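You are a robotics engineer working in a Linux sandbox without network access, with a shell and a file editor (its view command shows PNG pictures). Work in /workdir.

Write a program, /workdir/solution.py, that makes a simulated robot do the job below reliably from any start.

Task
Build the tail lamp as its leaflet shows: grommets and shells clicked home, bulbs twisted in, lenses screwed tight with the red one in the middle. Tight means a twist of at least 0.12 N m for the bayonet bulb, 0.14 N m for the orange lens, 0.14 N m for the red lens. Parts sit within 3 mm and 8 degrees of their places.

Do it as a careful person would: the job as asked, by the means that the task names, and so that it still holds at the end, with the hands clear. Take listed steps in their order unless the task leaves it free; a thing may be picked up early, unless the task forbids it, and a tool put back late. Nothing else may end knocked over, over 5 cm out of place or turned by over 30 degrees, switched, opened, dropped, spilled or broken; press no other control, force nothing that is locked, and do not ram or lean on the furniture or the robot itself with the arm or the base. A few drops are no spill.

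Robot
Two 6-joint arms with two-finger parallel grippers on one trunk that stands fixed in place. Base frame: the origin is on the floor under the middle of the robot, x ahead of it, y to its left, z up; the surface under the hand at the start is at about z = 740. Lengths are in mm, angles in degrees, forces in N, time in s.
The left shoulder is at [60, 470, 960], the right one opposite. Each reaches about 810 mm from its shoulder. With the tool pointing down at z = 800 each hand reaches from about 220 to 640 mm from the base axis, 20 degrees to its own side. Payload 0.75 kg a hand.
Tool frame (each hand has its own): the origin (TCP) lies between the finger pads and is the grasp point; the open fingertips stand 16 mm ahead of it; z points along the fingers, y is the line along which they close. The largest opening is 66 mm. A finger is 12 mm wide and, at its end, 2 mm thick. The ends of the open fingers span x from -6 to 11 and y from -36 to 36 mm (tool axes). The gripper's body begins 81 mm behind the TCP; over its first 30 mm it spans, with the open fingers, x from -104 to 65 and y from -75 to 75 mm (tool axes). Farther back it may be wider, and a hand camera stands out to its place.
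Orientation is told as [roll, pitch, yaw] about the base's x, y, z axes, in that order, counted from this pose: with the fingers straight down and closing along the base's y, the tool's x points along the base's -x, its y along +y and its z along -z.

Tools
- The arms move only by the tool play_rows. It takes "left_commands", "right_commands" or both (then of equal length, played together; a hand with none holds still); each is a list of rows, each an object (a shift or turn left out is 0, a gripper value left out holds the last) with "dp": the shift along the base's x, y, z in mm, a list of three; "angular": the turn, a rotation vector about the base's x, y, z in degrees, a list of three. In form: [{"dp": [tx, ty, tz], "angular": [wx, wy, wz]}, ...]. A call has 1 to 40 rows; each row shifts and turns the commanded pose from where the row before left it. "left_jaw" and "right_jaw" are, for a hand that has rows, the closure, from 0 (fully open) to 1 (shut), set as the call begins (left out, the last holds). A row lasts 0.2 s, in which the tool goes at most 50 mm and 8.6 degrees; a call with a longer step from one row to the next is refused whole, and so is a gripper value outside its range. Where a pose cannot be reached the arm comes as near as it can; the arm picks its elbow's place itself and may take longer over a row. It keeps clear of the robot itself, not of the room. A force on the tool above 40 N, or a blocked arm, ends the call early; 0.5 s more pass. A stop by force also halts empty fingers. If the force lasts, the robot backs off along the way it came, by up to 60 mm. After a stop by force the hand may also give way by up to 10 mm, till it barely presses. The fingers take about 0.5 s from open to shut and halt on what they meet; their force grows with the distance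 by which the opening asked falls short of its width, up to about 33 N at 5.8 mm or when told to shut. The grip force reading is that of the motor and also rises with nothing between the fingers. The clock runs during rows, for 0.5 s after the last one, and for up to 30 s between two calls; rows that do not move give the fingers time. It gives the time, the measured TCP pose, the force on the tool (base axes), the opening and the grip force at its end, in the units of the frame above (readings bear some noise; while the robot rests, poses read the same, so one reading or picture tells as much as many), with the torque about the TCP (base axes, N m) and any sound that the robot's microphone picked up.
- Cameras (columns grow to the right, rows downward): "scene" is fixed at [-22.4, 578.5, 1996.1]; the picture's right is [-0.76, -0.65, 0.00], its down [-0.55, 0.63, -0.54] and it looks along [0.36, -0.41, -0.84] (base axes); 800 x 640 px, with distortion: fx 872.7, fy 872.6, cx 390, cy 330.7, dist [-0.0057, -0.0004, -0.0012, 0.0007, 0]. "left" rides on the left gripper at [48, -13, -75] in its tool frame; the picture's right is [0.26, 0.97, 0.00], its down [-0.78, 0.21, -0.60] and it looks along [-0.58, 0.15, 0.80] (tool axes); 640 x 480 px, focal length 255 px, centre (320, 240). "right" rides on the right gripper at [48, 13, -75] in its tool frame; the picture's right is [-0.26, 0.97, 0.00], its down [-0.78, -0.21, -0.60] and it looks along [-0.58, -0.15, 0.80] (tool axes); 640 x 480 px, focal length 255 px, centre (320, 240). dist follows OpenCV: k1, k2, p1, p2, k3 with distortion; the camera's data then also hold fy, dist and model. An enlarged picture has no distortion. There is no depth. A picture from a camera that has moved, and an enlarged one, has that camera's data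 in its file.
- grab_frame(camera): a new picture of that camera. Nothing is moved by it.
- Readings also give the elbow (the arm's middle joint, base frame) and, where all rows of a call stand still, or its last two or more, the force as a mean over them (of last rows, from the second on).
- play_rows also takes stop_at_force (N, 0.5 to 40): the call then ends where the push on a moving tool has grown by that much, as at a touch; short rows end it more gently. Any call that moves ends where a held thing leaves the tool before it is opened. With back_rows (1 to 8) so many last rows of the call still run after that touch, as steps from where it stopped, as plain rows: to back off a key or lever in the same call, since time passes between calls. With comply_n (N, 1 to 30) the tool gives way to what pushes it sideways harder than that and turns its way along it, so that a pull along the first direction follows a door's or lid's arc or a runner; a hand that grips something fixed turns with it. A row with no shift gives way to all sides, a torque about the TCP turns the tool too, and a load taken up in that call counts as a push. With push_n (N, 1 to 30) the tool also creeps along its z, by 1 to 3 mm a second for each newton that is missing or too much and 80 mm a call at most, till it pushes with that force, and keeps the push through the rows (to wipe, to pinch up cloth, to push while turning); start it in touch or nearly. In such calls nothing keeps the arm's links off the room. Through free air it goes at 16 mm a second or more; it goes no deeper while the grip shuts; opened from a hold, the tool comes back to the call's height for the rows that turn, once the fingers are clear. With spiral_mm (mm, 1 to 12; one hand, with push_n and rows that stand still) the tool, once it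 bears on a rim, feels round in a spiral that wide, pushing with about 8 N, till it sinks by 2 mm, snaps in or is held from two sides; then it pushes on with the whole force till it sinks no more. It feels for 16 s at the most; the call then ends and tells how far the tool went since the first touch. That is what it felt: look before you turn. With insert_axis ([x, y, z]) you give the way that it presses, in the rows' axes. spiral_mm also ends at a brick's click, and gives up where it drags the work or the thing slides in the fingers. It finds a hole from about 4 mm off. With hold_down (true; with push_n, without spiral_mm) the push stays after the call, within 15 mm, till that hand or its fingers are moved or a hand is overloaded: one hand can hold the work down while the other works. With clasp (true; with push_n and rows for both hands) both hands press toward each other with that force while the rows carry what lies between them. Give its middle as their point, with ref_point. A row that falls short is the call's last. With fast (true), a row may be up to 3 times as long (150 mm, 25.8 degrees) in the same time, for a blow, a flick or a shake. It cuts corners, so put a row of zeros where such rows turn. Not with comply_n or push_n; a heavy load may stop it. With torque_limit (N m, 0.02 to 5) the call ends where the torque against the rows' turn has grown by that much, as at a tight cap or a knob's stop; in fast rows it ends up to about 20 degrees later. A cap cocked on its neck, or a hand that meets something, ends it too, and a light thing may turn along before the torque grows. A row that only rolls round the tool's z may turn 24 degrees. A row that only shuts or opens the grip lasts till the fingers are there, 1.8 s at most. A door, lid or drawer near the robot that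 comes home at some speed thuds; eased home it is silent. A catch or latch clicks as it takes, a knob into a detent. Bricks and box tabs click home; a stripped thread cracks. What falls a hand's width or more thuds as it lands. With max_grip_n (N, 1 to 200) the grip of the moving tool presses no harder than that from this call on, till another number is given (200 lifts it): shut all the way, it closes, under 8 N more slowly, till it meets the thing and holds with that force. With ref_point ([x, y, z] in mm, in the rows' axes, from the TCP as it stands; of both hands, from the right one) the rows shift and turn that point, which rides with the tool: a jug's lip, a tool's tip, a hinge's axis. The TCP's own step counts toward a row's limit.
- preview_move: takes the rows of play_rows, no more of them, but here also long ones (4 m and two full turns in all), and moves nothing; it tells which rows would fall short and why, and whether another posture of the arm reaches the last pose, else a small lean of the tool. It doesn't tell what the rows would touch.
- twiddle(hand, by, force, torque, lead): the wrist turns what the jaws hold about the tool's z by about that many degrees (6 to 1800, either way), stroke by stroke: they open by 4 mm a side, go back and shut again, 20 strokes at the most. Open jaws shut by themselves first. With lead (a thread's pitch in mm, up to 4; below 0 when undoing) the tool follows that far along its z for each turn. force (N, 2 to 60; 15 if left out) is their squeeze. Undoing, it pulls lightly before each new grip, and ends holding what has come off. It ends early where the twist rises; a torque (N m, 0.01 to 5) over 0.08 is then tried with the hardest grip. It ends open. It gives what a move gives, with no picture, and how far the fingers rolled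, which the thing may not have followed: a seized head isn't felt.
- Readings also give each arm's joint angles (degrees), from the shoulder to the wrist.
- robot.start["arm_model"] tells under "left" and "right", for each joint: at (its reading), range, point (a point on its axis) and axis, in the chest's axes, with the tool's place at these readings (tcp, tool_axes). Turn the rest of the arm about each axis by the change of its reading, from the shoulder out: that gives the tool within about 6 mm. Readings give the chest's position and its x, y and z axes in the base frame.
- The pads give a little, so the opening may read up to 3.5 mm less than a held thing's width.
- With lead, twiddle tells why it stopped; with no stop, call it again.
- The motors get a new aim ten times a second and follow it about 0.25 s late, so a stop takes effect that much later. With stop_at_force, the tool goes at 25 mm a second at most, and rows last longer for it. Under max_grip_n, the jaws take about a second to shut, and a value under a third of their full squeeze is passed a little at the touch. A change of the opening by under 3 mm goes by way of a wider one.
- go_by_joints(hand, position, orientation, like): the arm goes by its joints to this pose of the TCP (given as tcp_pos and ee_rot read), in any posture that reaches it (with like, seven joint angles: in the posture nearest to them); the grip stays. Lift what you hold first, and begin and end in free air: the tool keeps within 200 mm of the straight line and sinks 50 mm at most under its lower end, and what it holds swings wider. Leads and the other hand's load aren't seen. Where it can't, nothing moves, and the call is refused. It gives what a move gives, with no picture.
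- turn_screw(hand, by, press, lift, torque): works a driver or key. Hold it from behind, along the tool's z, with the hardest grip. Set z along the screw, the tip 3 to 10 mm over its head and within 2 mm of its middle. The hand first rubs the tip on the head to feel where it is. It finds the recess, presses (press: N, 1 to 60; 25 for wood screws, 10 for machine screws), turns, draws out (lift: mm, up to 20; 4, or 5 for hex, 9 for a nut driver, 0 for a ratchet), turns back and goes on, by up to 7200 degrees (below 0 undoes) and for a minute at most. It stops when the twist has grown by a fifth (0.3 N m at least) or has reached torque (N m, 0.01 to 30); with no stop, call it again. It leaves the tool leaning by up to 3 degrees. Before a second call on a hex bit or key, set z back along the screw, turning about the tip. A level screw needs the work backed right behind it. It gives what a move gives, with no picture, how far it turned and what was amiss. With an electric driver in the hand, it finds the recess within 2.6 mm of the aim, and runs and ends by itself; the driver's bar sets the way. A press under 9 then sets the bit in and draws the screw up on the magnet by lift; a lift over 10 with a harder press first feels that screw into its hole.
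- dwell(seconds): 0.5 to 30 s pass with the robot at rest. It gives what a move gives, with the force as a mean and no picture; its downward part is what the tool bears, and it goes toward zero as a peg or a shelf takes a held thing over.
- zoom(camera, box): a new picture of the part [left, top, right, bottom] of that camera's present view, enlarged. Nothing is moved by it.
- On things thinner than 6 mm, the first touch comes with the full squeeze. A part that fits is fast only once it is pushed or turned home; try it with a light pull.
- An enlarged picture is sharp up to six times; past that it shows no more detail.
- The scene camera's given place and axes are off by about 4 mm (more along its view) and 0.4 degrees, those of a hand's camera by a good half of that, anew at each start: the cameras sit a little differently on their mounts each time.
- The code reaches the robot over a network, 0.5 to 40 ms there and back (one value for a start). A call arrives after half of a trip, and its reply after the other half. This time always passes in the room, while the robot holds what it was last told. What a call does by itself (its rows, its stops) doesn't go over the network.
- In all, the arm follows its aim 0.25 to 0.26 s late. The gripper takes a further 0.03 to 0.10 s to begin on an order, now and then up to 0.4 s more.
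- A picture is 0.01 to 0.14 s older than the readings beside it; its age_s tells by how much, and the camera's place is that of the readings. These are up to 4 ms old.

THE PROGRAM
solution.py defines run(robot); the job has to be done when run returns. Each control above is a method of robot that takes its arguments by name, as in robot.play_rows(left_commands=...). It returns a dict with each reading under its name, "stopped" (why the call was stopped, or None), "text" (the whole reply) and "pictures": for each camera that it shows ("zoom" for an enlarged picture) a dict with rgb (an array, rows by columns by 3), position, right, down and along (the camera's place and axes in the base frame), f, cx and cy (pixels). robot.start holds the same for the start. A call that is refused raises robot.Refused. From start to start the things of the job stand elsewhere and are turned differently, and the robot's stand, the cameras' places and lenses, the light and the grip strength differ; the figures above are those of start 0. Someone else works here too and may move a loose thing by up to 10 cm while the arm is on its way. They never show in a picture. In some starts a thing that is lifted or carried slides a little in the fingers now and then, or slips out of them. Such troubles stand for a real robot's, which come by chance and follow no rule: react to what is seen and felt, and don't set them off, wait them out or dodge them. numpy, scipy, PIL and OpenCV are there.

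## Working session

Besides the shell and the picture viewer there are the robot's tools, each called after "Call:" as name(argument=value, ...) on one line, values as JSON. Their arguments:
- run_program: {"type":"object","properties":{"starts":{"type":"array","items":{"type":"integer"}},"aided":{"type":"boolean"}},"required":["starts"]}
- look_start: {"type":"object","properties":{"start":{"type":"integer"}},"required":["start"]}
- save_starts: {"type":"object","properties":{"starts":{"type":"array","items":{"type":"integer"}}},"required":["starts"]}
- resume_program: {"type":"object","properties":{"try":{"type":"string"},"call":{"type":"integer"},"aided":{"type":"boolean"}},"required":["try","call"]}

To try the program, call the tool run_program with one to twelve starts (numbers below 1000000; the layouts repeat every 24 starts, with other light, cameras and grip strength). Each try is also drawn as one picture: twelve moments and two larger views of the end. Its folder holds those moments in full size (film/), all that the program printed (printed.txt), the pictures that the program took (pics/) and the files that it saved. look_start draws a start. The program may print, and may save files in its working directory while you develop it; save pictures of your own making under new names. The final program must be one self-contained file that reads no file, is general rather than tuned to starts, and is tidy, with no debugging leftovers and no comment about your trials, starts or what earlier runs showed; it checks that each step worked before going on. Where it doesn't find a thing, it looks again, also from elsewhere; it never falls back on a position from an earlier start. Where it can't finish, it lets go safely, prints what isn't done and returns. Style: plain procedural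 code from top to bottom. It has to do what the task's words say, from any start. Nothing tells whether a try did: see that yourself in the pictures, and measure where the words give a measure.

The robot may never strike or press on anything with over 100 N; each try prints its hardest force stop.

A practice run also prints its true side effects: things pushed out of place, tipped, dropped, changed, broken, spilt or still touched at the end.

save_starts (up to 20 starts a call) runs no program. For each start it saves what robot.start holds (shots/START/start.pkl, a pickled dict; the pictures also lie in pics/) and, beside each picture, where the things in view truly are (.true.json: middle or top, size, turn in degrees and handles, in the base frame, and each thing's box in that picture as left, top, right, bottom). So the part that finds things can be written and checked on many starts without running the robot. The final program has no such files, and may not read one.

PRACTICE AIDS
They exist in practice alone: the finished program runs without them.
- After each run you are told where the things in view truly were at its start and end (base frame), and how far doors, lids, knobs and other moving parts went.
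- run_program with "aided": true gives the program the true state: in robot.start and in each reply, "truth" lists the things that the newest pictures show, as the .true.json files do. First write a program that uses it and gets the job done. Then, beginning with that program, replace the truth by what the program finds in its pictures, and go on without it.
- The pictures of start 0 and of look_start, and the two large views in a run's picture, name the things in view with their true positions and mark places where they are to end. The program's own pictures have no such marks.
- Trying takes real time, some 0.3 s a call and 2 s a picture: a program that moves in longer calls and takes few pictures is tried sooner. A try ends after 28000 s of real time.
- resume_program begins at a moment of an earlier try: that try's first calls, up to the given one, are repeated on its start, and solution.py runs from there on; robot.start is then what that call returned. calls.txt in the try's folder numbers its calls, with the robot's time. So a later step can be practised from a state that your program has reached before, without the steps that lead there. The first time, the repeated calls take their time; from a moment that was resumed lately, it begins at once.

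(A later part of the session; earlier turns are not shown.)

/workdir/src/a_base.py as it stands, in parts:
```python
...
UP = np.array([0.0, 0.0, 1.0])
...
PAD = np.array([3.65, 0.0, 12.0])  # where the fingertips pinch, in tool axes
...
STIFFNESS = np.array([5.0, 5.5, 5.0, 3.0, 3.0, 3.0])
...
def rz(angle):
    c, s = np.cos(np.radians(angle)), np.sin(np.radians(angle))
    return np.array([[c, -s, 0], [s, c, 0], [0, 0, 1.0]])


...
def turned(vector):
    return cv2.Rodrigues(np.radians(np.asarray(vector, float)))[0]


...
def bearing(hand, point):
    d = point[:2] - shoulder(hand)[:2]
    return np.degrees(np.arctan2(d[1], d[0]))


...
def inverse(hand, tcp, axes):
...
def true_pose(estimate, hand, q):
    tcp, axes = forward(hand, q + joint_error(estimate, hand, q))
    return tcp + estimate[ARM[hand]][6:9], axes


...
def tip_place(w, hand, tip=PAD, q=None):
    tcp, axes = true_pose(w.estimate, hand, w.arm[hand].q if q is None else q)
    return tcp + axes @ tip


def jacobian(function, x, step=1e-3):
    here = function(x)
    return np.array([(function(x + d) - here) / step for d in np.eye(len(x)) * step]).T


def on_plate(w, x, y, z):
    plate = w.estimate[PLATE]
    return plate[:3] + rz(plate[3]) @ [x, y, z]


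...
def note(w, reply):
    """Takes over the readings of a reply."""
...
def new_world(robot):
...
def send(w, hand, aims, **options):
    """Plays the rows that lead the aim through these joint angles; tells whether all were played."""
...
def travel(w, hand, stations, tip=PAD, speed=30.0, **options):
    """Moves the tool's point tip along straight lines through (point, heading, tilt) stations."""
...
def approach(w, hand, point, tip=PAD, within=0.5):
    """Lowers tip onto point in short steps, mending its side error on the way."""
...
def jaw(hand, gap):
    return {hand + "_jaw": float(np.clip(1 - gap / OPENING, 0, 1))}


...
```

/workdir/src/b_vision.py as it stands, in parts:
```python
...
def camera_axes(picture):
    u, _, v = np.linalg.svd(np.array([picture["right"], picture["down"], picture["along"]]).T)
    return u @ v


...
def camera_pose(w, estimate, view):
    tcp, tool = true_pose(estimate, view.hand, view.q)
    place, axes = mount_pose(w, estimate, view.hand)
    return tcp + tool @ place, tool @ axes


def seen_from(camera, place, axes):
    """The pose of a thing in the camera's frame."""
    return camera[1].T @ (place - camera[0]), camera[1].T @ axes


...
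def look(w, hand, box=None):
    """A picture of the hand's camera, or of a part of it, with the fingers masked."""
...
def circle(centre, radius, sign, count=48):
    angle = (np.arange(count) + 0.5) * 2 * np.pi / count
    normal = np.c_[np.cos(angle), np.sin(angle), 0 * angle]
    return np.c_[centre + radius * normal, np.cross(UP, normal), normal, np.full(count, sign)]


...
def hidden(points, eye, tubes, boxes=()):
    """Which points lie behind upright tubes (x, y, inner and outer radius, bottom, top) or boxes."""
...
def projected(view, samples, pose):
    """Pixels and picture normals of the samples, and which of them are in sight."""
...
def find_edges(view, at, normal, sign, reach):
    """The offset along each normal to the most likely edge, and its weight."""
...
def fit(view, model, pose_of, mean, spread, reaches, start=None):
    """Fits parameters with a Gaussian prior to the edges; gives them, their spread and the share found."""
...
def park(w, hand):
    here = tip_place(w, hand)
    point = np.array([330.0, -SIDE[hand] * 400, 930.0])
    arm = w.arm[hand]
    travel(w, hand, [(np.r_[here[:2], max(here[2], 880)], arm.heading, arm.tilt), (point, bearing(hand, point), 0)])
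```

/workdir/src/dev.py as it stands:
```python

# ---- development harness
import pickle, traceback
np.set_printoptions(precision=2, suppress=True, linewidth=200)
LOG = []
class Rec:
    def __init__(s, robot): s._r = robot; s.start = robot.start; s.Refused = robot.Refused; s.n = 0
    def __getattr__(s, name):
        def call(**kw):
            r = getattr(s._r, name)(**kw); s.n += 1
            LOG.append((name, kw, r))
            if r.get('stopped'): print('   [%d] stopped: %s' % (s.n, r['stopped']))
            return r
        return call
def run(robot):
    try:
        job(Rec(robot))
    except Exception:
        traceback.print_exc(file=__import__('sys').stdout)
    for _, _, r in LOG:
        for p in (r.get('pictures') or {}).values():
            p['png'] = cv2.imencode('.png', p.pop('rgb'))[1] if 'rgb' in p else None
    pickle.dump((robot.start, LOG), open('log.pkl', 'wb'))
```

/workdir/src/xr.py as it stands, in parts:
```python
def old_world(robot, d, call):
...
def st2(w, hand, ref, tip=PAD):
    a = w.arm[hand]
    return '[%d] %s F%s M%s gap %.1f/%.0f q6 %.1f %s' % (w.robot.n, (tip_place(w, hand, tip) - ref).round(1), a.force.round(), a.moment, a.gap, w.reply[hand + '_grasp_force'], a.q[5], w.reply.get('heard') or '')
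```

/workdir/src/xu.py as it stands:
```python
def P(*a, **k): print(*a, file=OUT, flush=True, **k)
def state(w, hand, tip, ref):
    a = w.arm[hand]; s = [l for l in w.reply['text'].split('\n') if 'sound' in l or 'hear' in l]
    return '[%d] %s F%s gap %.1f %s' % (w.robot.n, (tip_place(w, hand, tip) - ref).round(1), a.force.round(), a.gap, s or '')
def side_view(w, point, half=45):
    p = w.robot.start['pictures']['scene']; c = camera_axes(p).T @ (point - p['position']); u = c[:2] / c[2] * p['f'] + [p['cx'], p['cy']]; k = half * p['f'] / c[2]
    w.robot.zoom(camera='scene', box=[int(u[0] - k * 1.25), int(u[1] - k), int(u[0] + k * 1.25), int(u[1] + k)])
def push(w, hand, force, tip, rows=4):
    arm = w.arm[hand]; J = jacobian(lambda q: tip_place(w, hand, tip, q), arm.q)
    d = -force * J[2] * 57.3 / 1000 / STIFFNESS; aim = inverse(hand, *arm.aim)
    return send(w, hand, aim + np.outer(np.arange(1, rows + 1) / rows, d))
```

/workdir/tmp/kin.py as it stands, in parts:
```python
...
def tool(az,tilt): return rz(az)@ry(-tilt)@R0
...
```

```bash
cd /workdir; cat > src/c_parts.py <<'E'


# ---------------------------------------------------------------- the parts
def outline(profile, eye, count=56):
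    """Samples along the silhouette of a convex turned body with these (radius, height) corners."""
    angle = np.arange(48) * np.pi / 24
    points = np.vstack([np.c_[r * np.cos(angle), r * np.sin(angle), z + 0 * angle] for r, z in profile])
    along = points.mean(0) - eye
    axes = np.linalg.svd(along[None])[2]
    flat = (points - eye) @ axes[1:].T / ((points - eye) @ along)[:, None] * (along @ along)
    order = cv2.convexHull(flat.astype(np.float32), returnPoints=False)[:, 0]
    order = np.r_[order, order[0]]
    length = np.r_[0, np.cumsum(np.linalg.norm(np.diff(flat[order], axis=0), axis=1) + 1e-9)]
    at = (np.arange(count) + 0.5) / count * length[-1]
    place = np.array([np.interp(at, length, column) for column in points[order].T]).T
    direction = np.diff(points[order], axis=0)[np.searchsorted(length, at) - 1]
    direction /= np.linalg.norm(direction, axis=1)[:, None] + 1e-9
    normal = np.cross(direction, place - eye)
    normal *= (np.sign((normal * (place - points.mean(0))).sum(1)) / (np.linalg.norm(normal, axis=1) + 1e-9))[:, None]
    return np.c_[place, direction, normal, np.zeros(count)]


def part_model(kind, eye):
    """The edges of an upright part, in a frame at the middle of its underside."""
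    samples = [outline(body, eye) for body in kind.bodies]
    samples += [circle([0, 0, z], r, sign, int(16 + 1.5 * r)) for r, z, sign in kind.rings]
    samples = np.vstack(samples)
    return samples[~hidden(samples[:, :3], eye, [(0, 0, *tube) for tube in kind.tubes])]
E
cat > tmp/shape.py <<'E'
import sys,pickle; sys.path.insert(0,'/workdir')
for f in ('a_base','b_vision','c_parts'): exec(open(f'/workdir/src/{f}.py').read())
np.set_printoptions(precision=2,suppress=True,linewidth=200)
def views(d, est=None):
    st,L=pickle.load(open(f'/workdir/runs/{d}/log.pkl','rb')); w=new_world(SimpleNamespace(start=st))
    rows=open(f'/workdir/runs/{d}/notes.txt').read().split('\n')[3:6]
    w.estimate=np.array([float(x) for r in rows for x in r.strip('[] ').split()]); out=[]; T=None
    for i,(n,kw,r) in enumerate(L):
        note(w,r)
        if r.get('truth'): T=r['truth']
        if n in('zoom','grab_frame') and kw['camera']!='scene':
            p=dict(list(r['pictures'].values())[0]); p['rgb']=cv2.imdecode(p['png'],1)
            w.robot=SimpleNamespace(grab_frame=lambda **k:{'pictures':{kw['camera']:p}},zoom=lambda **k:{'pictures':{'zoom':p}})
            v=look(w,kw['camera'],kw.get('box')); v.n=i+1; v.truth=T; v.box=kw.get('box'); v.cam=camera_pose(w,w.estimate,v); v.tool=true_pose(w.estimate,v.hand,v.q); v.d=d; del v.image; out.append(v)
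    return w,out
def prep(v): v.image=cv2.GaussianBlur(v.rgb.astype(np.float32),(0,0),0.7); return v
def draw(v,samples,pose,reach=3,size=400,half=None):
    at,normal,sight=projected(v,samples,pose); im=v.rgb[...,::-1].copy()
    off,wt=find_edges(v,at,normal,samples[:,9],reach)
    c=(at.min(0)+at.max(0))/2; h=half or (at.max(0)-at.min(0)).max()/2*1.15; s=size/2/h
    M=np.array([[s,0,size/2-s*c[0]],[0,s,size/2-s*c[1]]]); im=cv2.warpAffine(im,M,(size,size),flags=cv2.INTER_CUBIC)
    im=(255*(im/255.)**0.75).astype(np.uint8)
    for a,k,o,t in zip(at,sight,off,wt):
        if k: cv2.circle(im,tuple(((M@np.r_[a,1])*16).astype(int)),16,(0,255,0) if t>.2 and abs(o)<reach/2 else (0,0,255),-1,cv2.LINE_AA,4)
    return im
def mosaic(ims,n,f):
    while len(ims)%n: ims.append(np.zeros_like(ims[0]))
    cv2.imwrite(f,np.vstack([np.hstack(ims[i:i+n]) for i in range(0,len(ims),n)]))
NAME=dict(spring='coil',disc='brown',shell='holder',reflector='chrome',bulb='bayonet',lens='orange',grommet='mount')
E
cat > tmp/shape1.py <<'E'
exec(open('/workdir/tmp/shape.py').read())
V={}
for d in ('019_start0','019_start9','019_start21'):
    w,vs=views(d); z=[v for v in vs if v.box]
    kinds=['spring','disc','shell','grommet','reflector','bulb','lens']
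    for i,v in enumerate(z):
        k=kinds[i//3]; v.stage=i%3; V.setdefault(k,[]).append(v)
        print(d,k,v.n,v.stage,v.rgb.shape,round(v.f))
pickle.dump(V,open('tmp/V.pkl','wb'))
E
python3 tmp/shape1.py | head -8
```

```text
019_start0 spring 27 0 (480, 640, 3) 679
019_start0 spring 38 1 (480, 640, 3) 815
019_start0 spring 41 2 (480, 640, 3) 815
019_start0 disc 66 0 (480, 640, 3) 679
019_start0 disc 83 1 (480, 640, 3) 815
019_start0 disc 86 2 (480, 640, 3) 815
019_start0 shell 109 0 (480, 640, 3) 679
019_start0 shell 117 1 (480, 640, 3) 815
```

```bash
cd /workdir; cat > tmp/shape2.py <<'E'
exec(open('/workdir/tmp/shape.py').read())
V=pickle.load(open('tmp/V.pkl','rb'))
N=SimpleNamespace
# parameters -> kind
SH=dict(
 spring=([8.8,7.1,13.2],lambda p:N(bodies=[[(p[0],.8),(p[0],13.2)]],rings=[(p[1],p[2],1)],tubes=[]),14,748),
 disc=([13,2.5,6],lambda p:N(bodies=[[(p[0],0),(p[0],p[2])]],rings=[(p[1],p[2],0)],tubes=[]),6,756),
 shell=([15.5,25.5,14,27,10,39,8.5],lambda p:N(bodies=[[(p[0],0),(p[0],p[1]),(p[2],p[3])],[(p[4],27),(p[4],p[5])]],rings=[(p[0],p[1],0),(p[6],p[5],0)],tubes=[(-1,p[4]-.3,27,p[5]-.3),(-1,p[0]-.4,0,p[1]-.3)]),39,748),
 grommet=([11,9.5,8.8,12.4,2.5],lambda p:N(bodies=[[(p[0],0),(p[0],p[1]),(p[2],p[3])]],rings=[(p[4],p[3],1)],tubes=[]),12.4,755),
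 reflector=([21.5,14,20.2,10.75,2],lambda p:N(bodies=[[(p[0],0),(p[0],p[1])]],rings=[(p[0],p[1],-1),(p[2],p[1],1),(p[3],p[4],0)],tubes=[(p[2]+.2,p[0]-.2,0,p[1]-.2)]),14,740),
 bulb=([7.5,17,9.3,23,9.3,28,6.5,34.5,36.8],lambda p:N(bodies=[[(p[0],0),(p[0],p[1])],[(p[0],p[1]),(p[2],p[3]),(p[4],p[5]),(p[6],p[7]),(2,p[8])]],rings=[],tubes=[(-1,p[0]-.3,0,p[1]-.3)]),37,743.5),
 lens=([28.2,52,25,61,17,68],lambda p:N(bodies=[[(p[0],0),(p[0],p[1]),(p[2],p[3]),(p[4],p[5])]],rings=[],tubes=[]),68,740))
def pose_fn(v,base):
    return lambda x: seen_from(v.cam,base+x[:3],turned([x[3],x[4],0]))
ims=[]
for k in sys.argv[1:]:
    p0,mk,H,z0=SH[k]; p=np.array(p0,float); vs=[prep(v) for v in V[k]]
    for i,v in enumerate(vs):
        pad=v.tool[0]+v.tool[1]@PAD
        if v.stage==0:
            c=sorted([np.array(t['centre']) for t in v.truth if t['name'].startswith(NAME[k])] or [pad],key=lambda m:np.linalg.norm(m-pad))[0]
            v.base=np.r_[c[:2],z0]; v.spread=np.diag([3,3,.3,.1,.1])**2
        else:
            u=vs[i+2-v.stage]; upad=u.tool[0]+u.tool[1]@PAD
            c=sorted([np.array(t['centre']) for t in u.truth if t['name'].startswith(NAME[k])] or [upad-[0,0,5]],key=lambda m:np.linalg.norm(m-upad))[0]
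            v.base=v.tool[0]+v.tool[1]@u.tool[1].T@(c-[0,0,H/2]-u.tool[0]); v.spread=np.diag([1,1,1,2,2] if k!='grommet' else [3,3,3,2,2])**2
        v.x=np.zeros(5)
    for it in range(4):
        E=[]
        for v in vs:
            v.x,v.S,v.found=fit(v,lambda e:part_model(mk(p),e),pose_fn(v,v.base),np.zeros(5),v.spread,(16,10,6,4,3) if it==0 else (4,3),v.x)
            pose=pose_fn(v,v.base)(v.x); S=part_model(mk(p),-pose[1].T@pose[0]); at,n,s=projected(v,S,pose); o,wt=find_edges(v,at[s],n[s],S[s,9],4)
            E.append((at[s]+o[:,None]*n[s],n[s],wt/(1+(o/1.5)**2)))
        if it==3: break
        def res(z):
            out=[]; kd=mk(z[:len(p)])
            for i,(v,(e,n,wt)) in enumerate(zip(vs,E)):
                x=z[len(p)+5*i:][:5]; pose=pose_fn(v,v.base)(x); eye=-pose[1].T@pose[0]
                S=np.vstack([outline(b,eye,300) for b in kd.bodies]+[circle([0,0,zz],r,0,200) for r,zz,_ in kd.rings]); at,nn,_=projected(v,S,pose)
                j=(((e[:,None]-at)**2).sum(2)+50*(1-n@nn.T)).argmin(1); out+=[((e-at[j])*nn[j]).sum(1)*np.sqrt(wt)/2,x/np.sqrt(np.diag(v.spread))]
            return np.concatenate(out+[(z[:len(p)]-p0)/1.5])
        z=np.r_[p,np.ravel([v.x for v in vs])]; J=jacobian(res,z,.05); z-=np.linalg.lstsq(J,res(z),rcond=None)[0]; p=z[:len(p)]
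    print(k,p)
    for v in vs:
        print('  ',v.d,v.stage,v.x,round(v.found,2),np.sqrt(np.diag(v.S)))
        pose=pose_fn(v,v.base)(v.x)
        if v.d!='019_start21' : ims.append(draw(v,part_model(mk(p),-pose[1].T@pose[0]),pose,size=300))
mosaic(ims,6,'tmp/a.png')
E
time python3 tmp/shape2.py spring disc shell grommet reflector bulb lens
```

```text
spring [ 8.54  6.99 13.25]
   019_start0 0 [-0.99  0.2  -0.06 -0.    0.  ] 0.91 [0.13 0.09 0.25 0.1  0.1 ]
   019_start0 1 [ 0.54  0.36 -0.08 -1.03 -0.25] 0.81 [0.2  0.14 0.27 0.6  0.77]
   019_start0 2 [ 0.56 -0.32 -0.33  0.6   1.37] 0.92 [0.18 0.13 0.25 0.48 0.46]
   019_start9 0 [ 1.12  1.05 -0.02  0.01 -0.01] 0.72 [0.13 0.06 0.27 0.1  0.1 ]
   019_start9 1 [-0.23  0.32  0.93 -0.75 -0.93] 0.72 [0.18 0.11 0.39 0.82 1.  ]
   019_start9 2 [ 0.5   0.24 -1.38  1.32  0.73] 0.85 [0.22 0.13 0.33 0.62 0.63]
   019_start21 0 [-0.17  0.91  0.2   0.01 -0.01] 0.79 [0.23 0.11 0.25 0.1  0.1 ]
   019_start21 1 [ 0.02  0.01  0.89 -2.21  0.47] 0.75 [0.3  0.13 0.21 0.56 0.57]
   019_start21 2 [ 0.09 -0.1   0.68 -0.65  1.96] 0.8 [0.22 0.21 0.19 0.61 0.54]
disc [12.6   2.47  5.68]
   019_start0 0 [-0.62 -0.32 -0.18  0.    0.02] 0.88 [0.14 0.06 0.25 0.1  0.1 ]
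   019_start0 1 [ 0.49 -0.54  0.83  0.08  1.77] 0.98 [0.26 0.06 0.29 0.67 0.54]
   019_start0 2 [ 0.15 -0.71  0.74  1.33  1.58] 0.95 [0.24 0.17 0.32 0.68 0.65]
   019_start9 0 [ 0.99  0.63  0.2  -0.   -0.  ] 0.92 [0.12 0.07 0.26 0.1  0.1 ]
   019_start9 1 [-0.38  0.55  0.24 -0.05  1.48] 0.9 [0.17 0.08 0.29 1.01 0.76]
   019_start9 2 [-0.23  0.8   0.37  1.45  1.74] 0.93 [0.19 0.1  0.33 0.94 0.84]
   019_start21 0 [ 1.    0.34 -0.12 -0.01  0.02] 0.92 [0.21 0.1  0.23 0.1  0.1 ]
   019_start21 1 [ 0.78  0.31 -0.43 -3.52 -0.11] 0.98 [0.44 0.2  0.28 0.46 0.45]
   019_start21 2 [ 0.55 -0.57 -0.49 -1.06  3.14] 0.98 [0.36 0.33 0.29 0.46 0.43]
shell [15.55 25.84 14.27 26.85 10.08 38.99  8.64]
   019_start0 0 [-1.44  0.26 -0.15 -0.01  0.01] 0.82 [0.1  0.05 0.17 0.09 0.09]
   019_start0 1 [ 0.95 -0.02  0.88  0.31  0.33] 0.84 [0.09 0.06 0.1  0.11 0.15]
   019_start0 2 [ 1.06 -0.5   0.    1.13  1.  ] 0.72 [0.1  0.08 0.14 0.15 0.17]
   019_start9 0 [ 0.55  0.18  0.24  0.02 -0.01] 0.76 [0.09 0.06 0.21 0.09 0.09]
   019_start9 1 [-0.44  0.44 -0.31  0.51  0.91] 0.6 [0.1  0.09 0.15 0.18 0.2 ]
   019_start9 2 [-0.62  0.65  0.85  0.59  0.44] 0.63 [0.09 0.08 0.18 0.16 0.16]
   019_start21 0 [ 0.04  0.23  0.58 -0.01  0.03] 0.77 [0.13 0.07 0.15 0.09 0.09]
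   019_start21 1 [-0.67  0.55  0.06 -0.22 -0.71] 0.8 [0.11 0.08 0.08 0.15 0.22]
   019_start21 2 [-0.    0.96  0.17 -0.16 -0.25] 0.8 [0.09 0.08 0.08 0.17 0.18]
grommet [10.96  9.4   8.8  11.3   2.97]
   019_start0 0 [ 0.84 -2.87 -0.07  0.   -0.01] 1.0 [0.1  0.06 0.26 0.1  0.1 ]
   019_start0 1 [ 0.22 -0.39  3.86 -0.21 -0.53] 0.98 [0.14 0.1  0.27 0.59 0.57]
   019_start0 2 [ 0.1  -0.45  4.31 -0.47 -1.17] 0.89 [0.18 0.13 0.35 0.69 0.65]
   019_start9 0 [ 0.81  1.18 -0.08  0.   -0.01] 0.99 [0.1  0.05 0.25 0.1  0.1 ]
   019_start9 1 [ 1.23  0.43  4.06 -0.03  0.4 ] 0.75 [0.31 0.11 0.43 0.64 0.61]
   019_start9 2 [ 1.84  1.16  2.99  0.46 -0.25] 0.91 [0.18 0.15 0.3  0.72 0.57]
reflector [21.55 13.73 20.33 10.64  1.95]
   019_start0 0 [ 0.47 -0.27 -0.22 -0.01  0.  ] 0.84 [0.1  0.04 0.13 0.09 0.09]
   019_start0 1 [0.55 0.83 0.07 0.33 0.6 ] 0.77 [0.14 0.05 0.12 0.18 0.14]
   019_start0 2 [ 0.34  1.3  -1.05 -1.23  1.85] 0.63 [0.13 0.11 0.14 0.19 0.19]
   019_start9 0 [ 1.81  0.99  1.    0.   -0.12] 0.9 [0.11 0.03 0.09 0.09 0.08]
   019_start9 1 [-0.08  0.16  0.12 -2.91 -1.44] 0.45 [0.25 0.07 0.11 0.26 0.22]
   019_start9 2 [-0.21 -0.56  0.48 -1.89 -2.87] 0.46 [0.19 0.28 0.14 0.19 0.26]
bulb [ 7.53 17.13  9.48 22.85  9.45 28.81  6.43 34.42 36.93]
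   019_start0 0 [ 1.4  -0.4  -0.07  0.   -0.  ] 0.68 [0.2  0.06 0.26 0.1  0.1 ]
   019_start0 1 [ 0.37 -1.33  0.52 -5.51  3.54] 0.71 [0.24 0.08 0.3  0.31 0.46]
   019_start0 2 [ 0.68 -1.3   1.02 -7.32 -0.19] 0.87 [0.16 0.14 0.23 0.38 0.38]
   019_start9 0 [ 3.51  0.13  0.1   0.   -0.  ] 0.67 [0.25 0.06 0.23 0.1  0.1 ]
   019_start9 1 [ 0.8   0.48  0.57 -1.17  1.63] 0.78 [0.34 0.06 0.16 0.27 0.45]
   019_start9 2 [ 0.2   0.87  0.58 -2.35 -0.54] 0.76 [0.27 0.27 0.18 0.4  0.37]
lens [27.75 52.72 24.9  60.84 17.89 67.14]
   019_start0 0 [-0.34 -0.17 -0.19 -0.    0.  ] 0.84 [0.16 0.08 0.16 0.09 0.1 ]
   019_start0 1 [-0.27 -0.09 -0.18 -0.63 -0.81] 0.64 [0.45 0.15 0.13 0.28 0.84]
   019_start0 2 [-0.31 -0.3   0.32 -0.04 -0.51] 0.65 [0.36 0.22 0.16 0.5  0.72]
   019_start9 0 [ 1.03  0.2  -0.05  0.    0.  ] 0.61 [0.24 0.11 0.15 0.1  0.1 ]
   019_start9 1 [-0.11  1.02  0.19 -0.25  0.41] 0.83 [0.42 0.19 0.16 0.3  0.79]
   019_start9 2 [-0.92  0.68  0.06  0.43  0.35] 0.72 [0.37 0.28 0.15 0.56 0.66]
real	0m21.037s
user	0m20.170s
sys	0m0.248s
```

View /workdir/tmp/a.png

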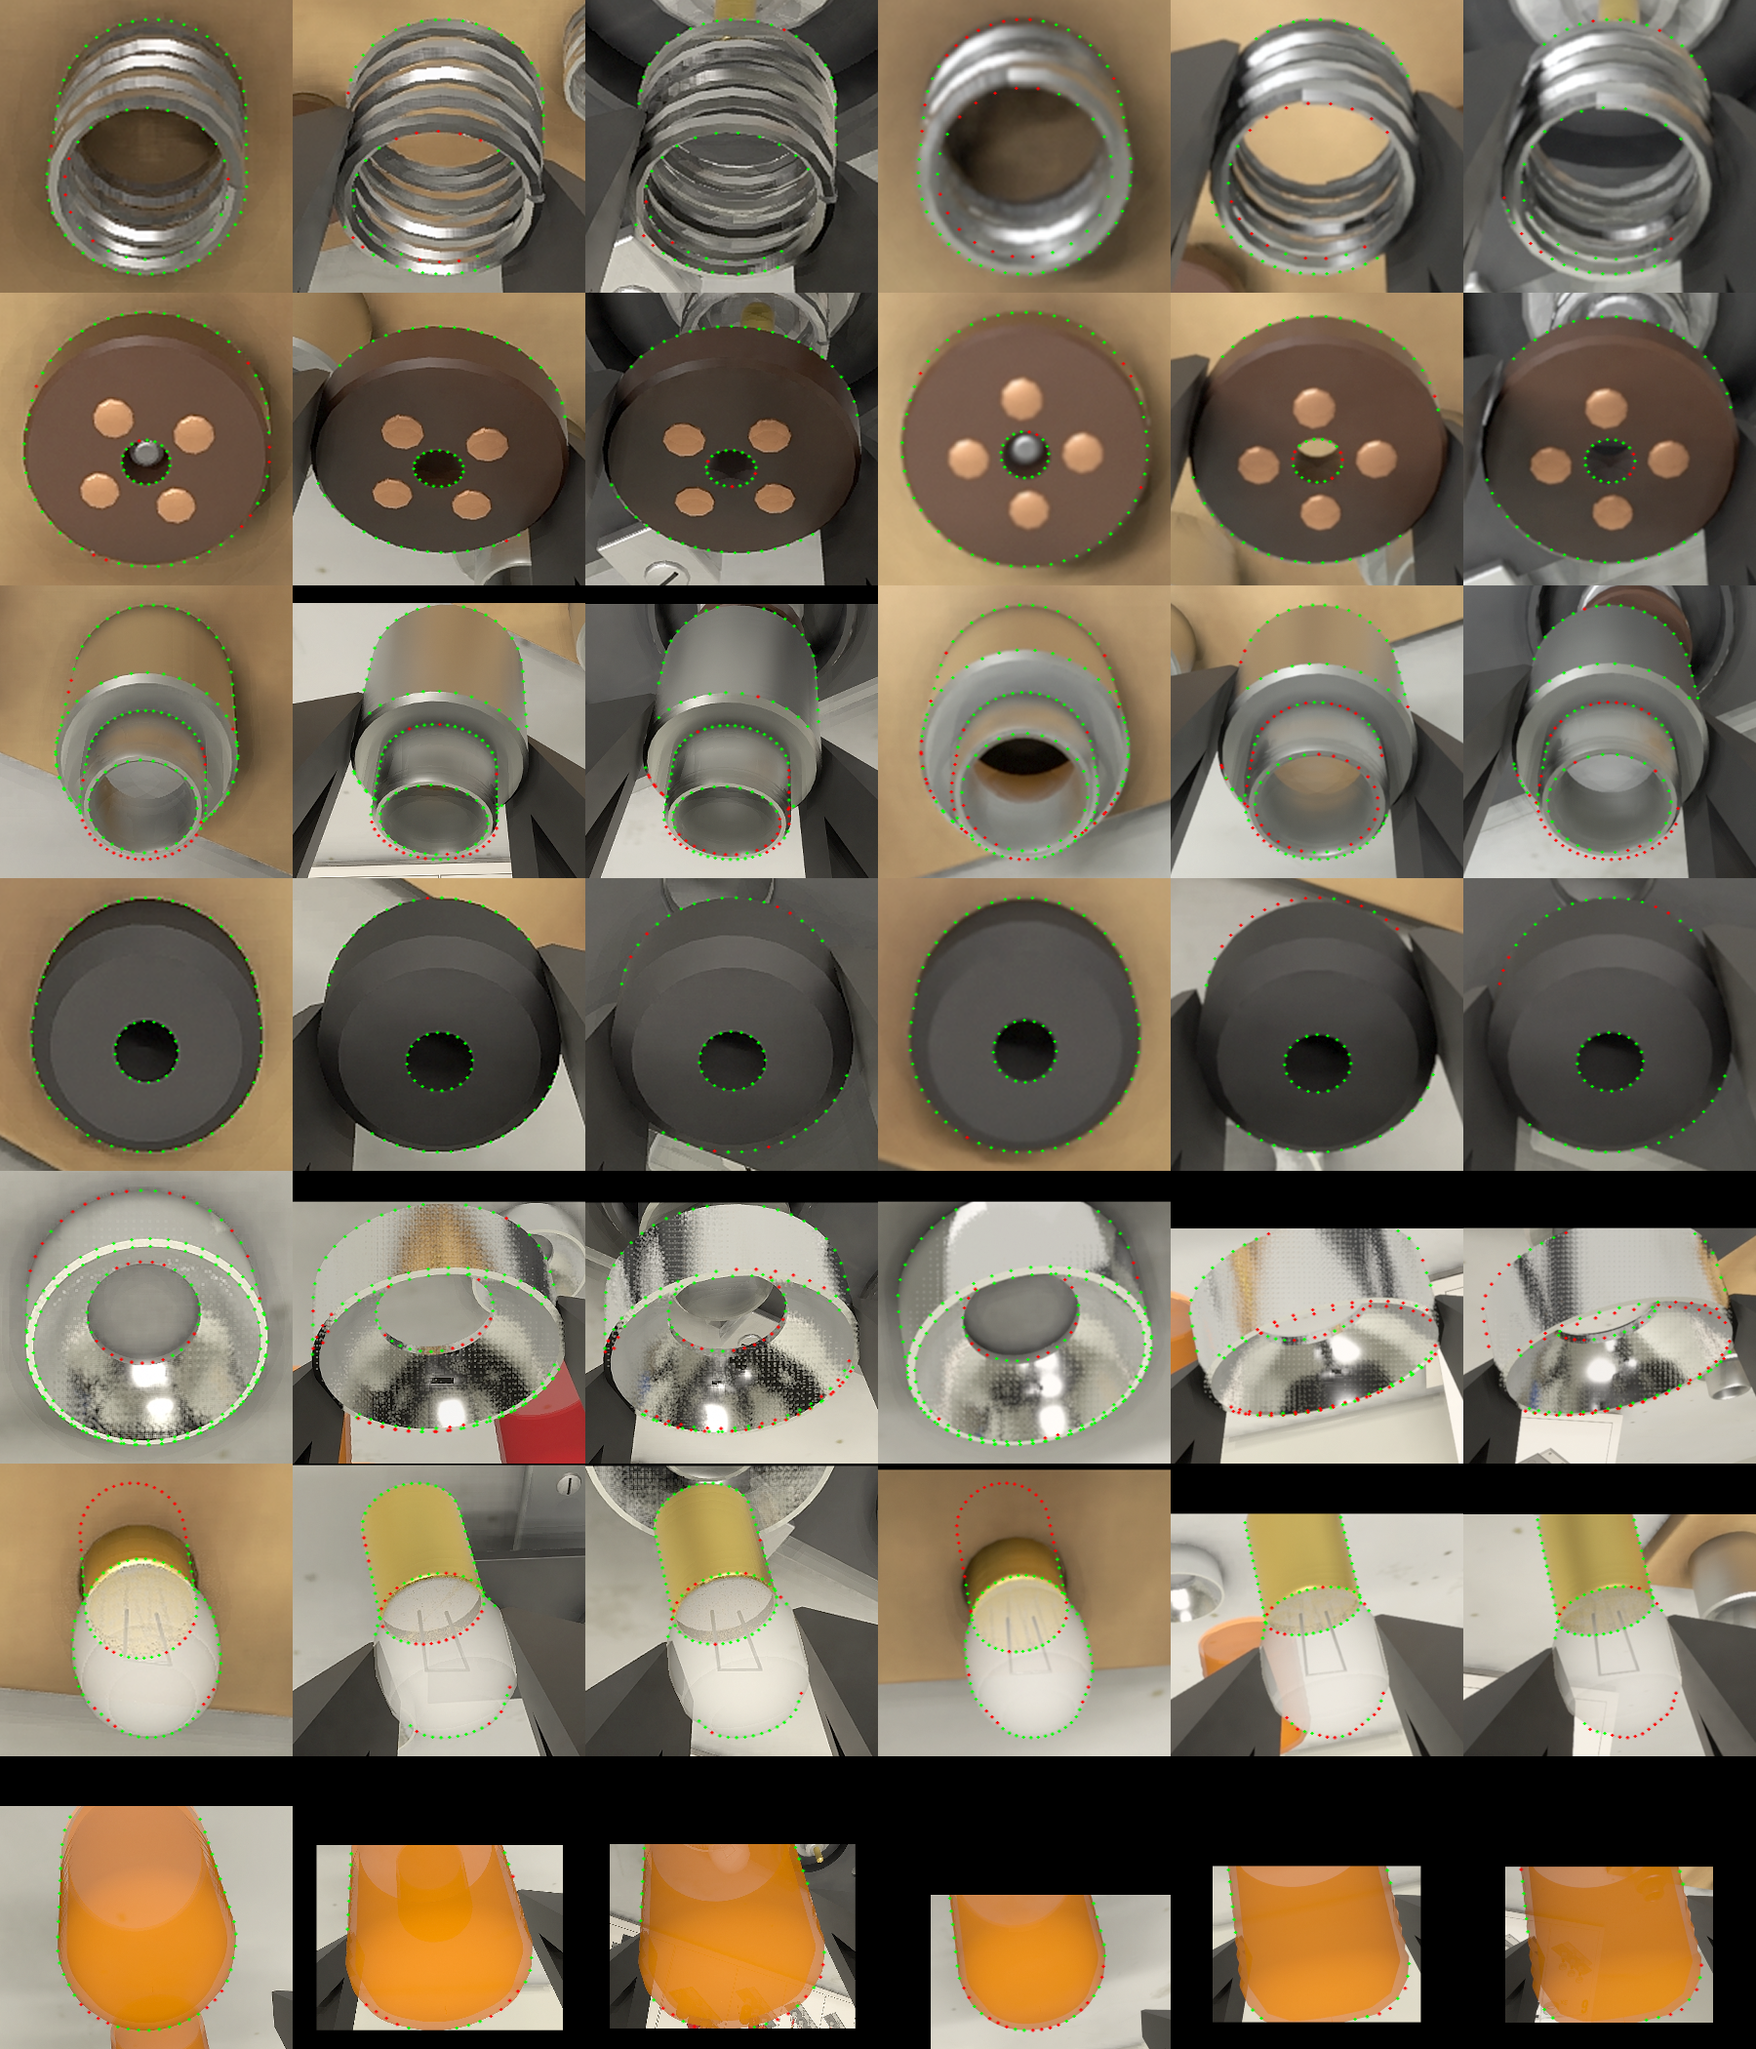

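```bash
cd /workdir; cat > tmp/leaf.py <<'E'
exec(open('/workdir/tmp/shape.py').read())
from scipy.optimize import least_squares
ims=[]
for s in range(24):
    st=pickle.load(open(f'shots/{s}/start.pkl','rb')); p=st['pictures']['scene']; im=p['rgb']; g=im.min(2)
    t=np.percentile(g,97)*.9
    m=cv2.morphologyEx((g>t).astype(np.uint8),cv2.MORPH_CLOSE,np.ones((7,7)))
    n,lab,stt,_=cv2.connectedComponentsWithStats(m); k=1+stt[1:,4].argmax()
    h=cv2.convexHull(np.argwhere(lab==k)[:,::-1].astype(np.int32)); q=cv2.approxPolyDP(h,12,True)[:,0]
    o=im[...,::-1].copy(); cv2.polylines(o,[q],True,(0,0,255),2); ims.append(cv2.resize(o,(400,320)))
    if len(q)!=4: print(s,len(q)); continue
    A=camera_axes(p); rays=np.c_[(q-[p['cx'],p['cy']])/p['f'],np.ones(4)]@A.T
    def res(d):
        P=p['position']+rays*d[:,None]; return np.r_[P[0]-P[1]+P[2]-P[3],np.sort(P[:,2])[:2]-745]
    d=least_squares(res,np.full(4,1300.)).x; P=p['position']+rays*d[:,None]; print(s,P[np.argsort(P[:,2])].round().tolist())
mosaic(ims[:12],4,'tmp/a.png')
E
python3 tmp/leaf.py
```

```text
0 6
1 5
2 5
3 [[745.0, 329.0, 742.0], [678.0, -79.0, 748.0], [881.0, 315.0, 994.0], [820.0, -94.0, 1008.0]]
4 6
5 6
6 5
7 [[703.0, -163.0, 725.0], [1035.0, -45.0, 771.0], [686.0, 217.0, 787.0], [977.0, 393.0, 857.0]]
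8 [[702.0, 242.0, 744.0], [720.0, -177.0, 746.0], [843.0, 248.0, 1006.0], [864.0, -171.0, 1010.0]]
9 5
10 5
11 6
12 5
13 [[718.0, 198.0, 744.0], [694.0, -214.0, 746.0], [855.0, 199.0, 1007.0], [833.0, -213.0, 1011.0]]
14 5
15 5
16 [[695.0, 227.0, 742.0], [720.0, -194.0, 748.0], [837.0, 239.0, 991.0], [870.0, -181.0, 1003.0]]
17 [[730.0, 259.0, 744.0], [727.0, -161.0, 746.0], [873.0, 257.0, 1003.0], [874.0, -163.0, 1008.0]]
18 [[739.0, 344.0, 742.0], [721.0, -86.0, 748.0], [876.0, 337.0, 1000.0], [865.0, -92.0, 1012.0]]
19 6
20 [[731.0, 240.0, 743.0], [707.0, -190.0, 747.0], [874.0, 234.0, 998.0], [853.0, -196.0, 1006.0]]
21 5
22 [[752.0, 226.0, 723.0], [1071.0, 29.0, 774.0], [655.0, -75.0, 834.0], [922.0, -321.0, 912.0]]
23 [[641.0, -76.0, 743.0], [717.0, 344.0, 747.0], [782.0, -107.0, 989.0], [864.0, 311.0, 999.0]]
```

View /workdir/tmp/a.png

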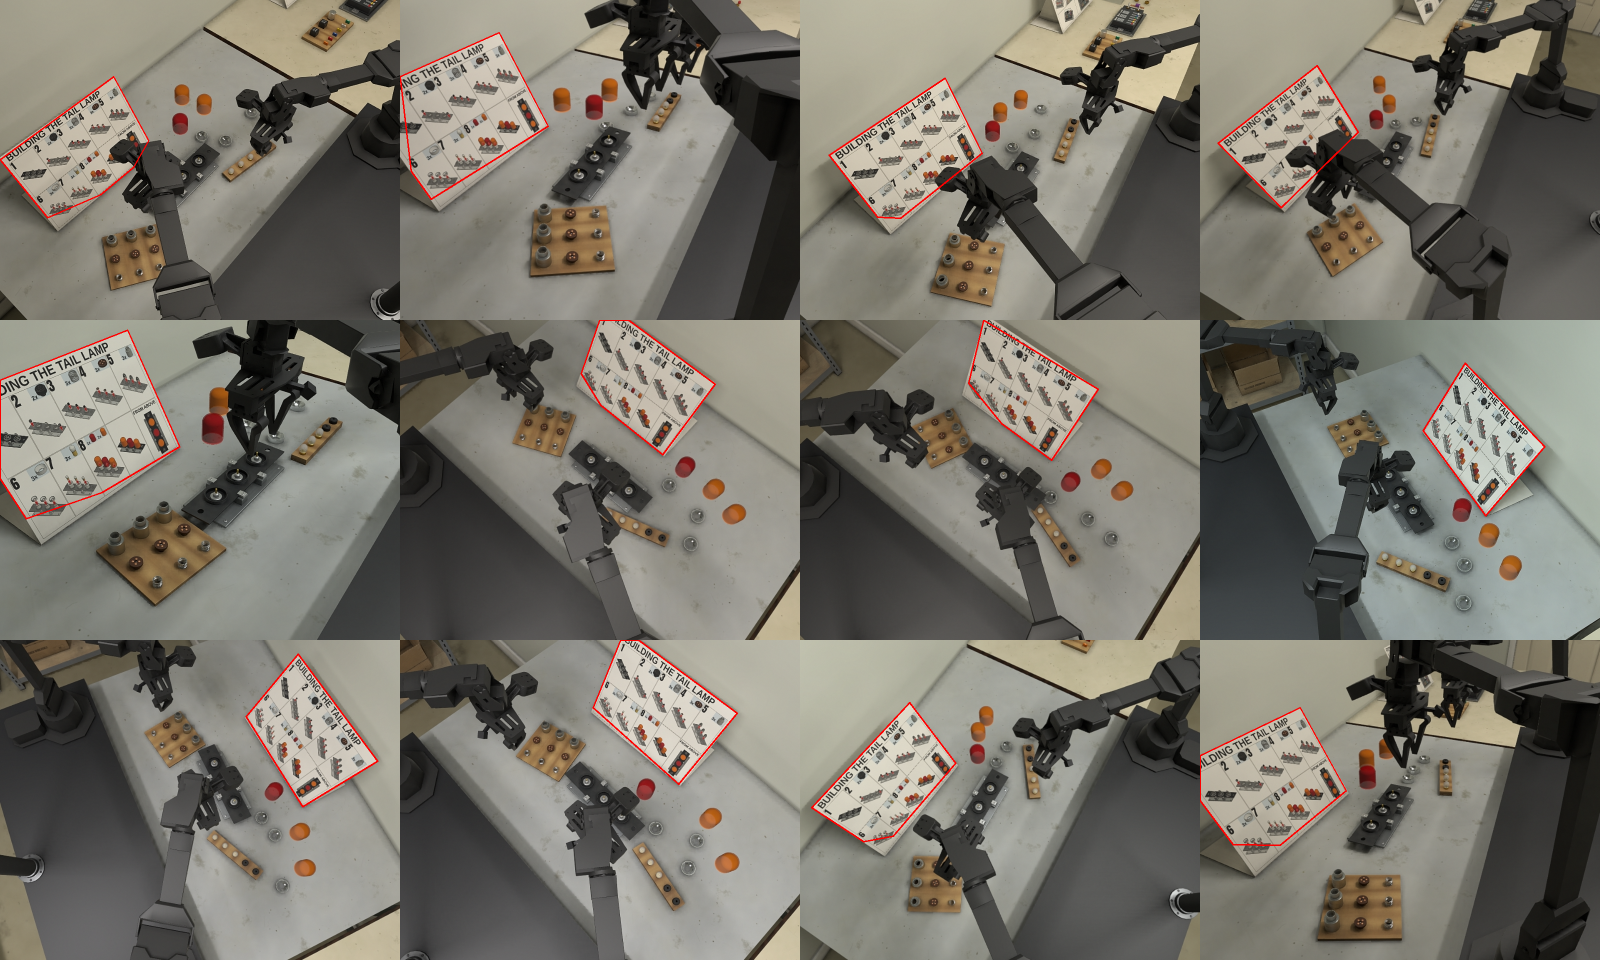

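```bash
cd /workdir; sed -n 226,238p runs/019_start0/calls.txt; cat > src/x4.py <<'E'
def shove(w, hand, F, tip, rows=3):
    arm = w.arm[hand]; J = jacobian(lambda q: tip_place(w, hand, tip, q), arm.q)
    d = J.T @ F * 57.3 / 1000 / STIFFNESS; aim = inverse(hand, *arm.aim)
    return send(w, hand, aim + np.outer(np.arange(1, rows + 1) / rows, d))
def job(robot):
    global OUT
    OUT = open('notes.txt', 'w'); w = old_world(robot, '019_start0', 235)
    park(w, 'right')
    hand = 'left'; s = on_plate(w, 0, 0, 0); hd = bearing(hand, s); arm = w.arm[hand]
    travel(w, hand, [(s + UP * 120, hd, 16), (s + UP * 70, hd, 14)], **jaw(hand, 54))
    for F in (rz(hd) @ [0, 1.5, 0], rz(hd) @ [0, -1.5, 0], rz(hd) @ [1.5, 0, 0], [0, 0, 2]):
        approach(w, hand, s + UP * 35); send(w, hand, [inverse(hand, *arm.aim)] * 4, **jaw(hand, 0), max_grip_n=25); P('shut', np.round(F, 1), st2(w, hand, s)); a0 = inverse(hand, *arm.aim)
        for k in range(14):
            shove(w, hand, np.array(F), PAD); P(' ', k + 1, st2(w, hand, s))
            if w.reply.get('heard'): break
        send(w, hand, [a0] * 2); P(' back', st2(w, hand, s))
        for k in range(10):
            if 'snap' in (w.reply.get('heard') or '') or arm.force[2] > 14: break
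            push(w, hand, 3, PAD); P(' push', st2(w, hand, s))
        send(w, hand, [a0] * 2); send(w, hand, [a0] * 3, **jaw(hand, 54)); P(' open', st2(w, hand, s))
        travel(w, hand, [(s + UP * 60, hd, 14)], speed=10)
E
cat src/a_base.py src/b_vision.py src/xu.py src/xr.py src/x4.py src/dev.py > solution.py
```

```text
226 260.3 s play_rows
227 261.2 s play_rows
228 262.2 s play_rows
229 262.2 s zoom
230 263.2 s play_rows
231 264.3 s play_rows
232 266.6 s play_rows
233 266.7 s grab_frame
234 266.7 s zoom
235 268.5 s play_rows
236 272.0 s play_rows
237 272.1 s grab_frame
238 275.0 s play_rows
```

Call:
resume_program(try="019_start0", call=235)

```text
start 0: the program ran to its end; ended at 364 s after 70 calls; force stops 0; side effects: none; picture: runs/022_start0/film.png
truly, at the start (base frame, mm): coil spring middle [410.0, 399.0, 755.0], turned -124.0 degrees; brown rivet disc middle [459.0, 367.0, 759.0], turned -124.0 degrees; chrome reflector middle [486.0, -195.0, 747.0], turned -57.0 degrees; coil spring middle [377.0, 349.0, 755.0], turned -54.0 degrees; brown rivet disc middle [425.0, 317.0, 759.0], turned -99.0 degrees; chrome reflector middle [562.0, -155.0, 747.0], turned -69.0 degrees; coil spring middle [344.0, 299.0, 755.0], turned 16.0 degrees; brown rivet disc middle [392.0, 267.0, 759.0], turned -74.0 degrees; chrome reflector middle [494.0, -359.0, 747.0], turned -65.0 degrees; holder shell middle [507.0, 334.0, 767.0], turned -124.0 degrees; bayonet bulb middle [387.0, -97.0, 762.0], turned -99.0 degrees; orange lens middle [642.0, -261.0, 774.0], turned -95.0 degrees; holder shell middle [474.0, 284.0, 767.0], turned -124.0 degrees; bayonet bulb middle [379.0, -141.0, 762.0], turned -99.0 degrees; red lens middle [649.0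, -136.0, 774.0], turned -88.0 degrees; holder shell middle [440.0, 235.0, 767.0], turned -124.0 degrees
truly, at the end (base frame, mm): coil spring middle [411.0, 400.0, 755.0], turned -124.0 degrees; brown rivet disc middle [459.0, 367.0, 759.0], turned -124.0 degrees; coil spring middle [495.0, 25.0, 777.0], turned -115.0 degrees; brown rivet disc middle [495.0, 25.0, 787.0], turned -119.0 degrees; chrome reflector middle [562.0, -155.0, 747.0], turned -69.0 degrees; coil spring middle [344.0, 300.0, 755.0], turned 16.0 degrees; brown rivet disc middle [392.0, 268.0, 759.0], turned -74.0 degrees; chrome reflector middle [494.0, -359.0, 747.0], turned -65.0 degrees; holder shell middle [507.0, 335.0, 767.0], turned -124.0 degrees; bayonet bulb middle [387.0, -96.0, 762.0], turned -99.0 degrees; orange lens middle [642.0, -261.0, 774.0], turned -95.0 degrees; holder shell middle [495.0, 25.0, 785.0], turned -149.0 degrees; bayonet bulb middle [379.0, -140.0, 762.0], turned -99.0 degrees; red lens middle [649.0, -136.0, 774.0], turned -88.0 degrees; holder shell middle [440.0, 235.0, 767.0], turned -124.0 degrees; bayonet bulb middle [372.0, -185.0, 762.0], turned -99.0 degrees
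```

```bash
cd /workdir; cut -c1-120 runs/022_start0/notes.txt
```

```text
shut [1.1 1.  0. ] [243] [ 0.1 -0.2 32.9] F[-3.  2.  2.] M[-0.05 -0.02 -0.01] gap 41.4/23 q6 -2.7 
  1 [244] [ 0.2 -0.3 32.9] F[-3.  3.  2.] M[-0.04 -0.05  0.03] gap 41.4/22 q6 -2.7 
  2 [245] [ 1.1 -0.2 32.7] F[-1.  0.  6.] M[-0.14  0.06  0.01] gap 41.4/22 q6 -2.9 
  3 [246] [ 1.1 -0.1 32.8] F[-3.  2.  2.] M[-0.12 -0.01  0.  ] gap 41.4/23 q6 -2.8 
  4 [247] [ 1.3  0.4 32.8] F[-2.  1.  2.] M[-0.09  0.    0.03] gap 41.4/23 q6 -2.7 
  5 [248] [ 1.3  0.3 32.7] F[ 1. -4.  3.] M[-0.02  0.04  0.02] gap 41.4/22 q6 -2.6 
  6 [249] [ 1.3  0.3 32.6] F[ 4. -7.  4.] M[ 0.01  0.1  -0.02] gap 41.4/22 q6 -2.6 
  7 [250] [ 1.3  0.2 32.6] F[ 2. -6.  4.] M[-0.02  0.11  0.01] gap 41.4/23 q6 -2.7 
  8 [251] [ 1.3  0.3 32.6] F[ 3. -8.  6.] M[-0.04  0.26 -0.04] gap 41.4/22 q6 -2.6 
  9 [252] [ 1.3  0.3 32.6] F[ 2. -7.  4.] M[-0.1   0.16 -0.01] gap 41.4/22 q6 -2.6 
  10 [253] [ 1.3  0.3 32.6] F[ 1. -6.  3.] M[-0.05  0.14  0.03] gap 41.4/22 q6 -2.6 
  11 [254] [ 1.   1.3 33.1] F[-6.  0.  2.] M[-0.24  0.    0.01] gap 41.4/23 q6 -2.3 pop
 back [255] [ 0.6  1.1 32.8] F[ 5. -6.  5.] M[ 0.01  0.15 -0.01] gap 41.4/22 q6 -2.3 snap
 open [257] [ 0.6  1.  32.9] F[-0. -0. -0.] M[-0.01 -0.07 -0.04] gap 54.1/0 q6 -2.2 
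shut [-1.1 -1.   0. ] [263] [-0.3  0.7 30.2] F[ 2. -2.  5.] M[0.2  0.01 0.01] gap 41.1/23 q6 -2.5 
  1 [264] [-0.3  0.7 30.2] F[ 2. -2.  3.] M[0.1 0.  0. ] gap 41.1/22 q6 -2.5 
  2 [265] [-1.   0.9 31.1] F[-5.  6. -0.] M[-0.04 -0.08  0.01] gap 41.1/22 q6 -2.7 
  3 [266] [-1.1  0.6 31.3] F[-4.  6. -1.] M[-0.06 -0.09  0.02] gap 41.1/22 q6 -2.8 
  4 [267] [-0.5  0.2 31. ] F[ 4. -3.  0.] M[ 0.08  0.08 -0.02] gap 41.1/22 q6 -2.6 
  5 [268] [-0.7  0.1 30.5] F[-0.  2.  1.] M[-0.05 -0.04  0.  ] gap 41.1/22 q6 -2.5 
  6 [269] [-0.8  0.2 30.5] F[1. 1. 1.] M[-0.02 -0.17 -0.02] gap 41.1/23 q6 -2.8 
  7 [270] [-1.   0.3 30.6] F[-2.  4.  0.] M[-0.02 -0.12 -0.04] gap 41.1/22 q6 -2.8 
  8 [271] [-0.8  0.4 30.5] F[4. 1. 6.] M[0.24 0.03 0.03] gap 41.1/22 q6 -2.7 
  9 [272] [-0.9  0.4 30.6] F[-1.  6.  0.] M[-0.04 -0.17 -0.03] gap 41.1/23 q6 -2.7 
  10 [273] [-1.   0.4 30.6] F[0. 5. 1.] M[-0.02 -0.11  0.04] gap 41.1/22 q6 -2.7 
  11 [274] [-1.   0.5 30.6] F[2. 3. 1.] M[-0.06 -0.09 -0.03] gap 41.1/22 q6 -2.7 
  12 [275] [-0.9  0.5 30.5] F[6. 0. 5.] M[0.14 0.03 0.03] gap 41.1/22 q6 -2.7 
  13 [276] [-1.6  0.1 30.6] F[2. 5. 2.] M[ 0.04 -0.2  -0.01] gap 41.1/22 q6 -2.7 pop
 back [277] [-1.3  0.2 30.3] F[ 2. -3.  2.] M[-0.04  0.04 -0.02] gap 41.1/22 q6 -2.8 
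 push [278] [-0.7  0.4 30.5] F[ 1. -2.  6.] M[-0.04 -0.04  0.02] gap 41.1/22 q6 -2.6 snap
 open [280] [-0.8  0.5 30.3] F[-0. -1.  0.] M[-0.04 -0.12 -0.01] gap 54.3/0 q6 -2.8 
shut [ 1.  -1.1  0. ] [285] [ 0.7 -0.8 34.9] F[-5.  5.  2.] M[-0.05 -0.11 -0.01] gap 41.2/22 q6 -2.9 
  1 [286] [ 1.2 -1.3 35.1] F[-0. -1.  1.] M[0.09 0.05 0.02] gap 41.2/22 q6 -2.9 
  2 [287] [ 1.2 -1.5 35. ] F[-5.  4.  1.] M[-0.04 -0.09  0.02] gap 41.2/22 q6 -2.9 
  3 [288] [ 1.8 -1.3 35.6] F[ 1. -1.  1.] M[ 0.1   0.03 -0.01] gap 41.2/22 q6 -2.9 
  4 [289] [ 2.  -1.4 34.8] F[-3.  3.  3.] M[-0.02 -0.05  0.02] gap 41.2/22 q6 -2.9 
  5 [290] [ 2.8 -2.1 36.2] F[-5.  5. -0.] M[-0.1  -0.07 -0.01] gap 41.2/22 q6 -3.0 pop
 back [291] [ 1.9 -1.4 34.8] F[ 4. -3.  6.] M[0.11 0.01 0.01] gap 41.1/23 q6 -3.0 snap
 open [293] [ 1.8 -1.3 34.9] F[0. 1. 0.] M[-0.09 -0.08  0.  ] gap 54.1/0 q6 -3.0 
shut [0 0 2] [299] [-1.7  1.5 30.8] F[1. 0. 4.] M[ 0.16  0.1  -0.01] gap 40.9/22 q6 -2.6 
  1 [300] [-0.7  1.1 31.4] F[0. 0. 2.] M[ 0.14  0.04 -0.01] gap 40.9/23 q6 -2.5 pop
 back [301] [-0.5  0.9 31.4] F[-0.  1.  3.] M[0.13 0.08 0.02] gap 40.9/22 q6 -2.5 
 push [302] [-0.9  1.5 30.9] F[-1.  2.  9.] M[ 0.04 -0.06  0.  ] gap 40.9/22 q6 -2.6 snap
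 open [304] [-1.   1.4 30.9] F[-0.  0.  0.] M[ 0.01 -0.06 -0.02] gap 54.0/0 q6 -2.5 pop
```

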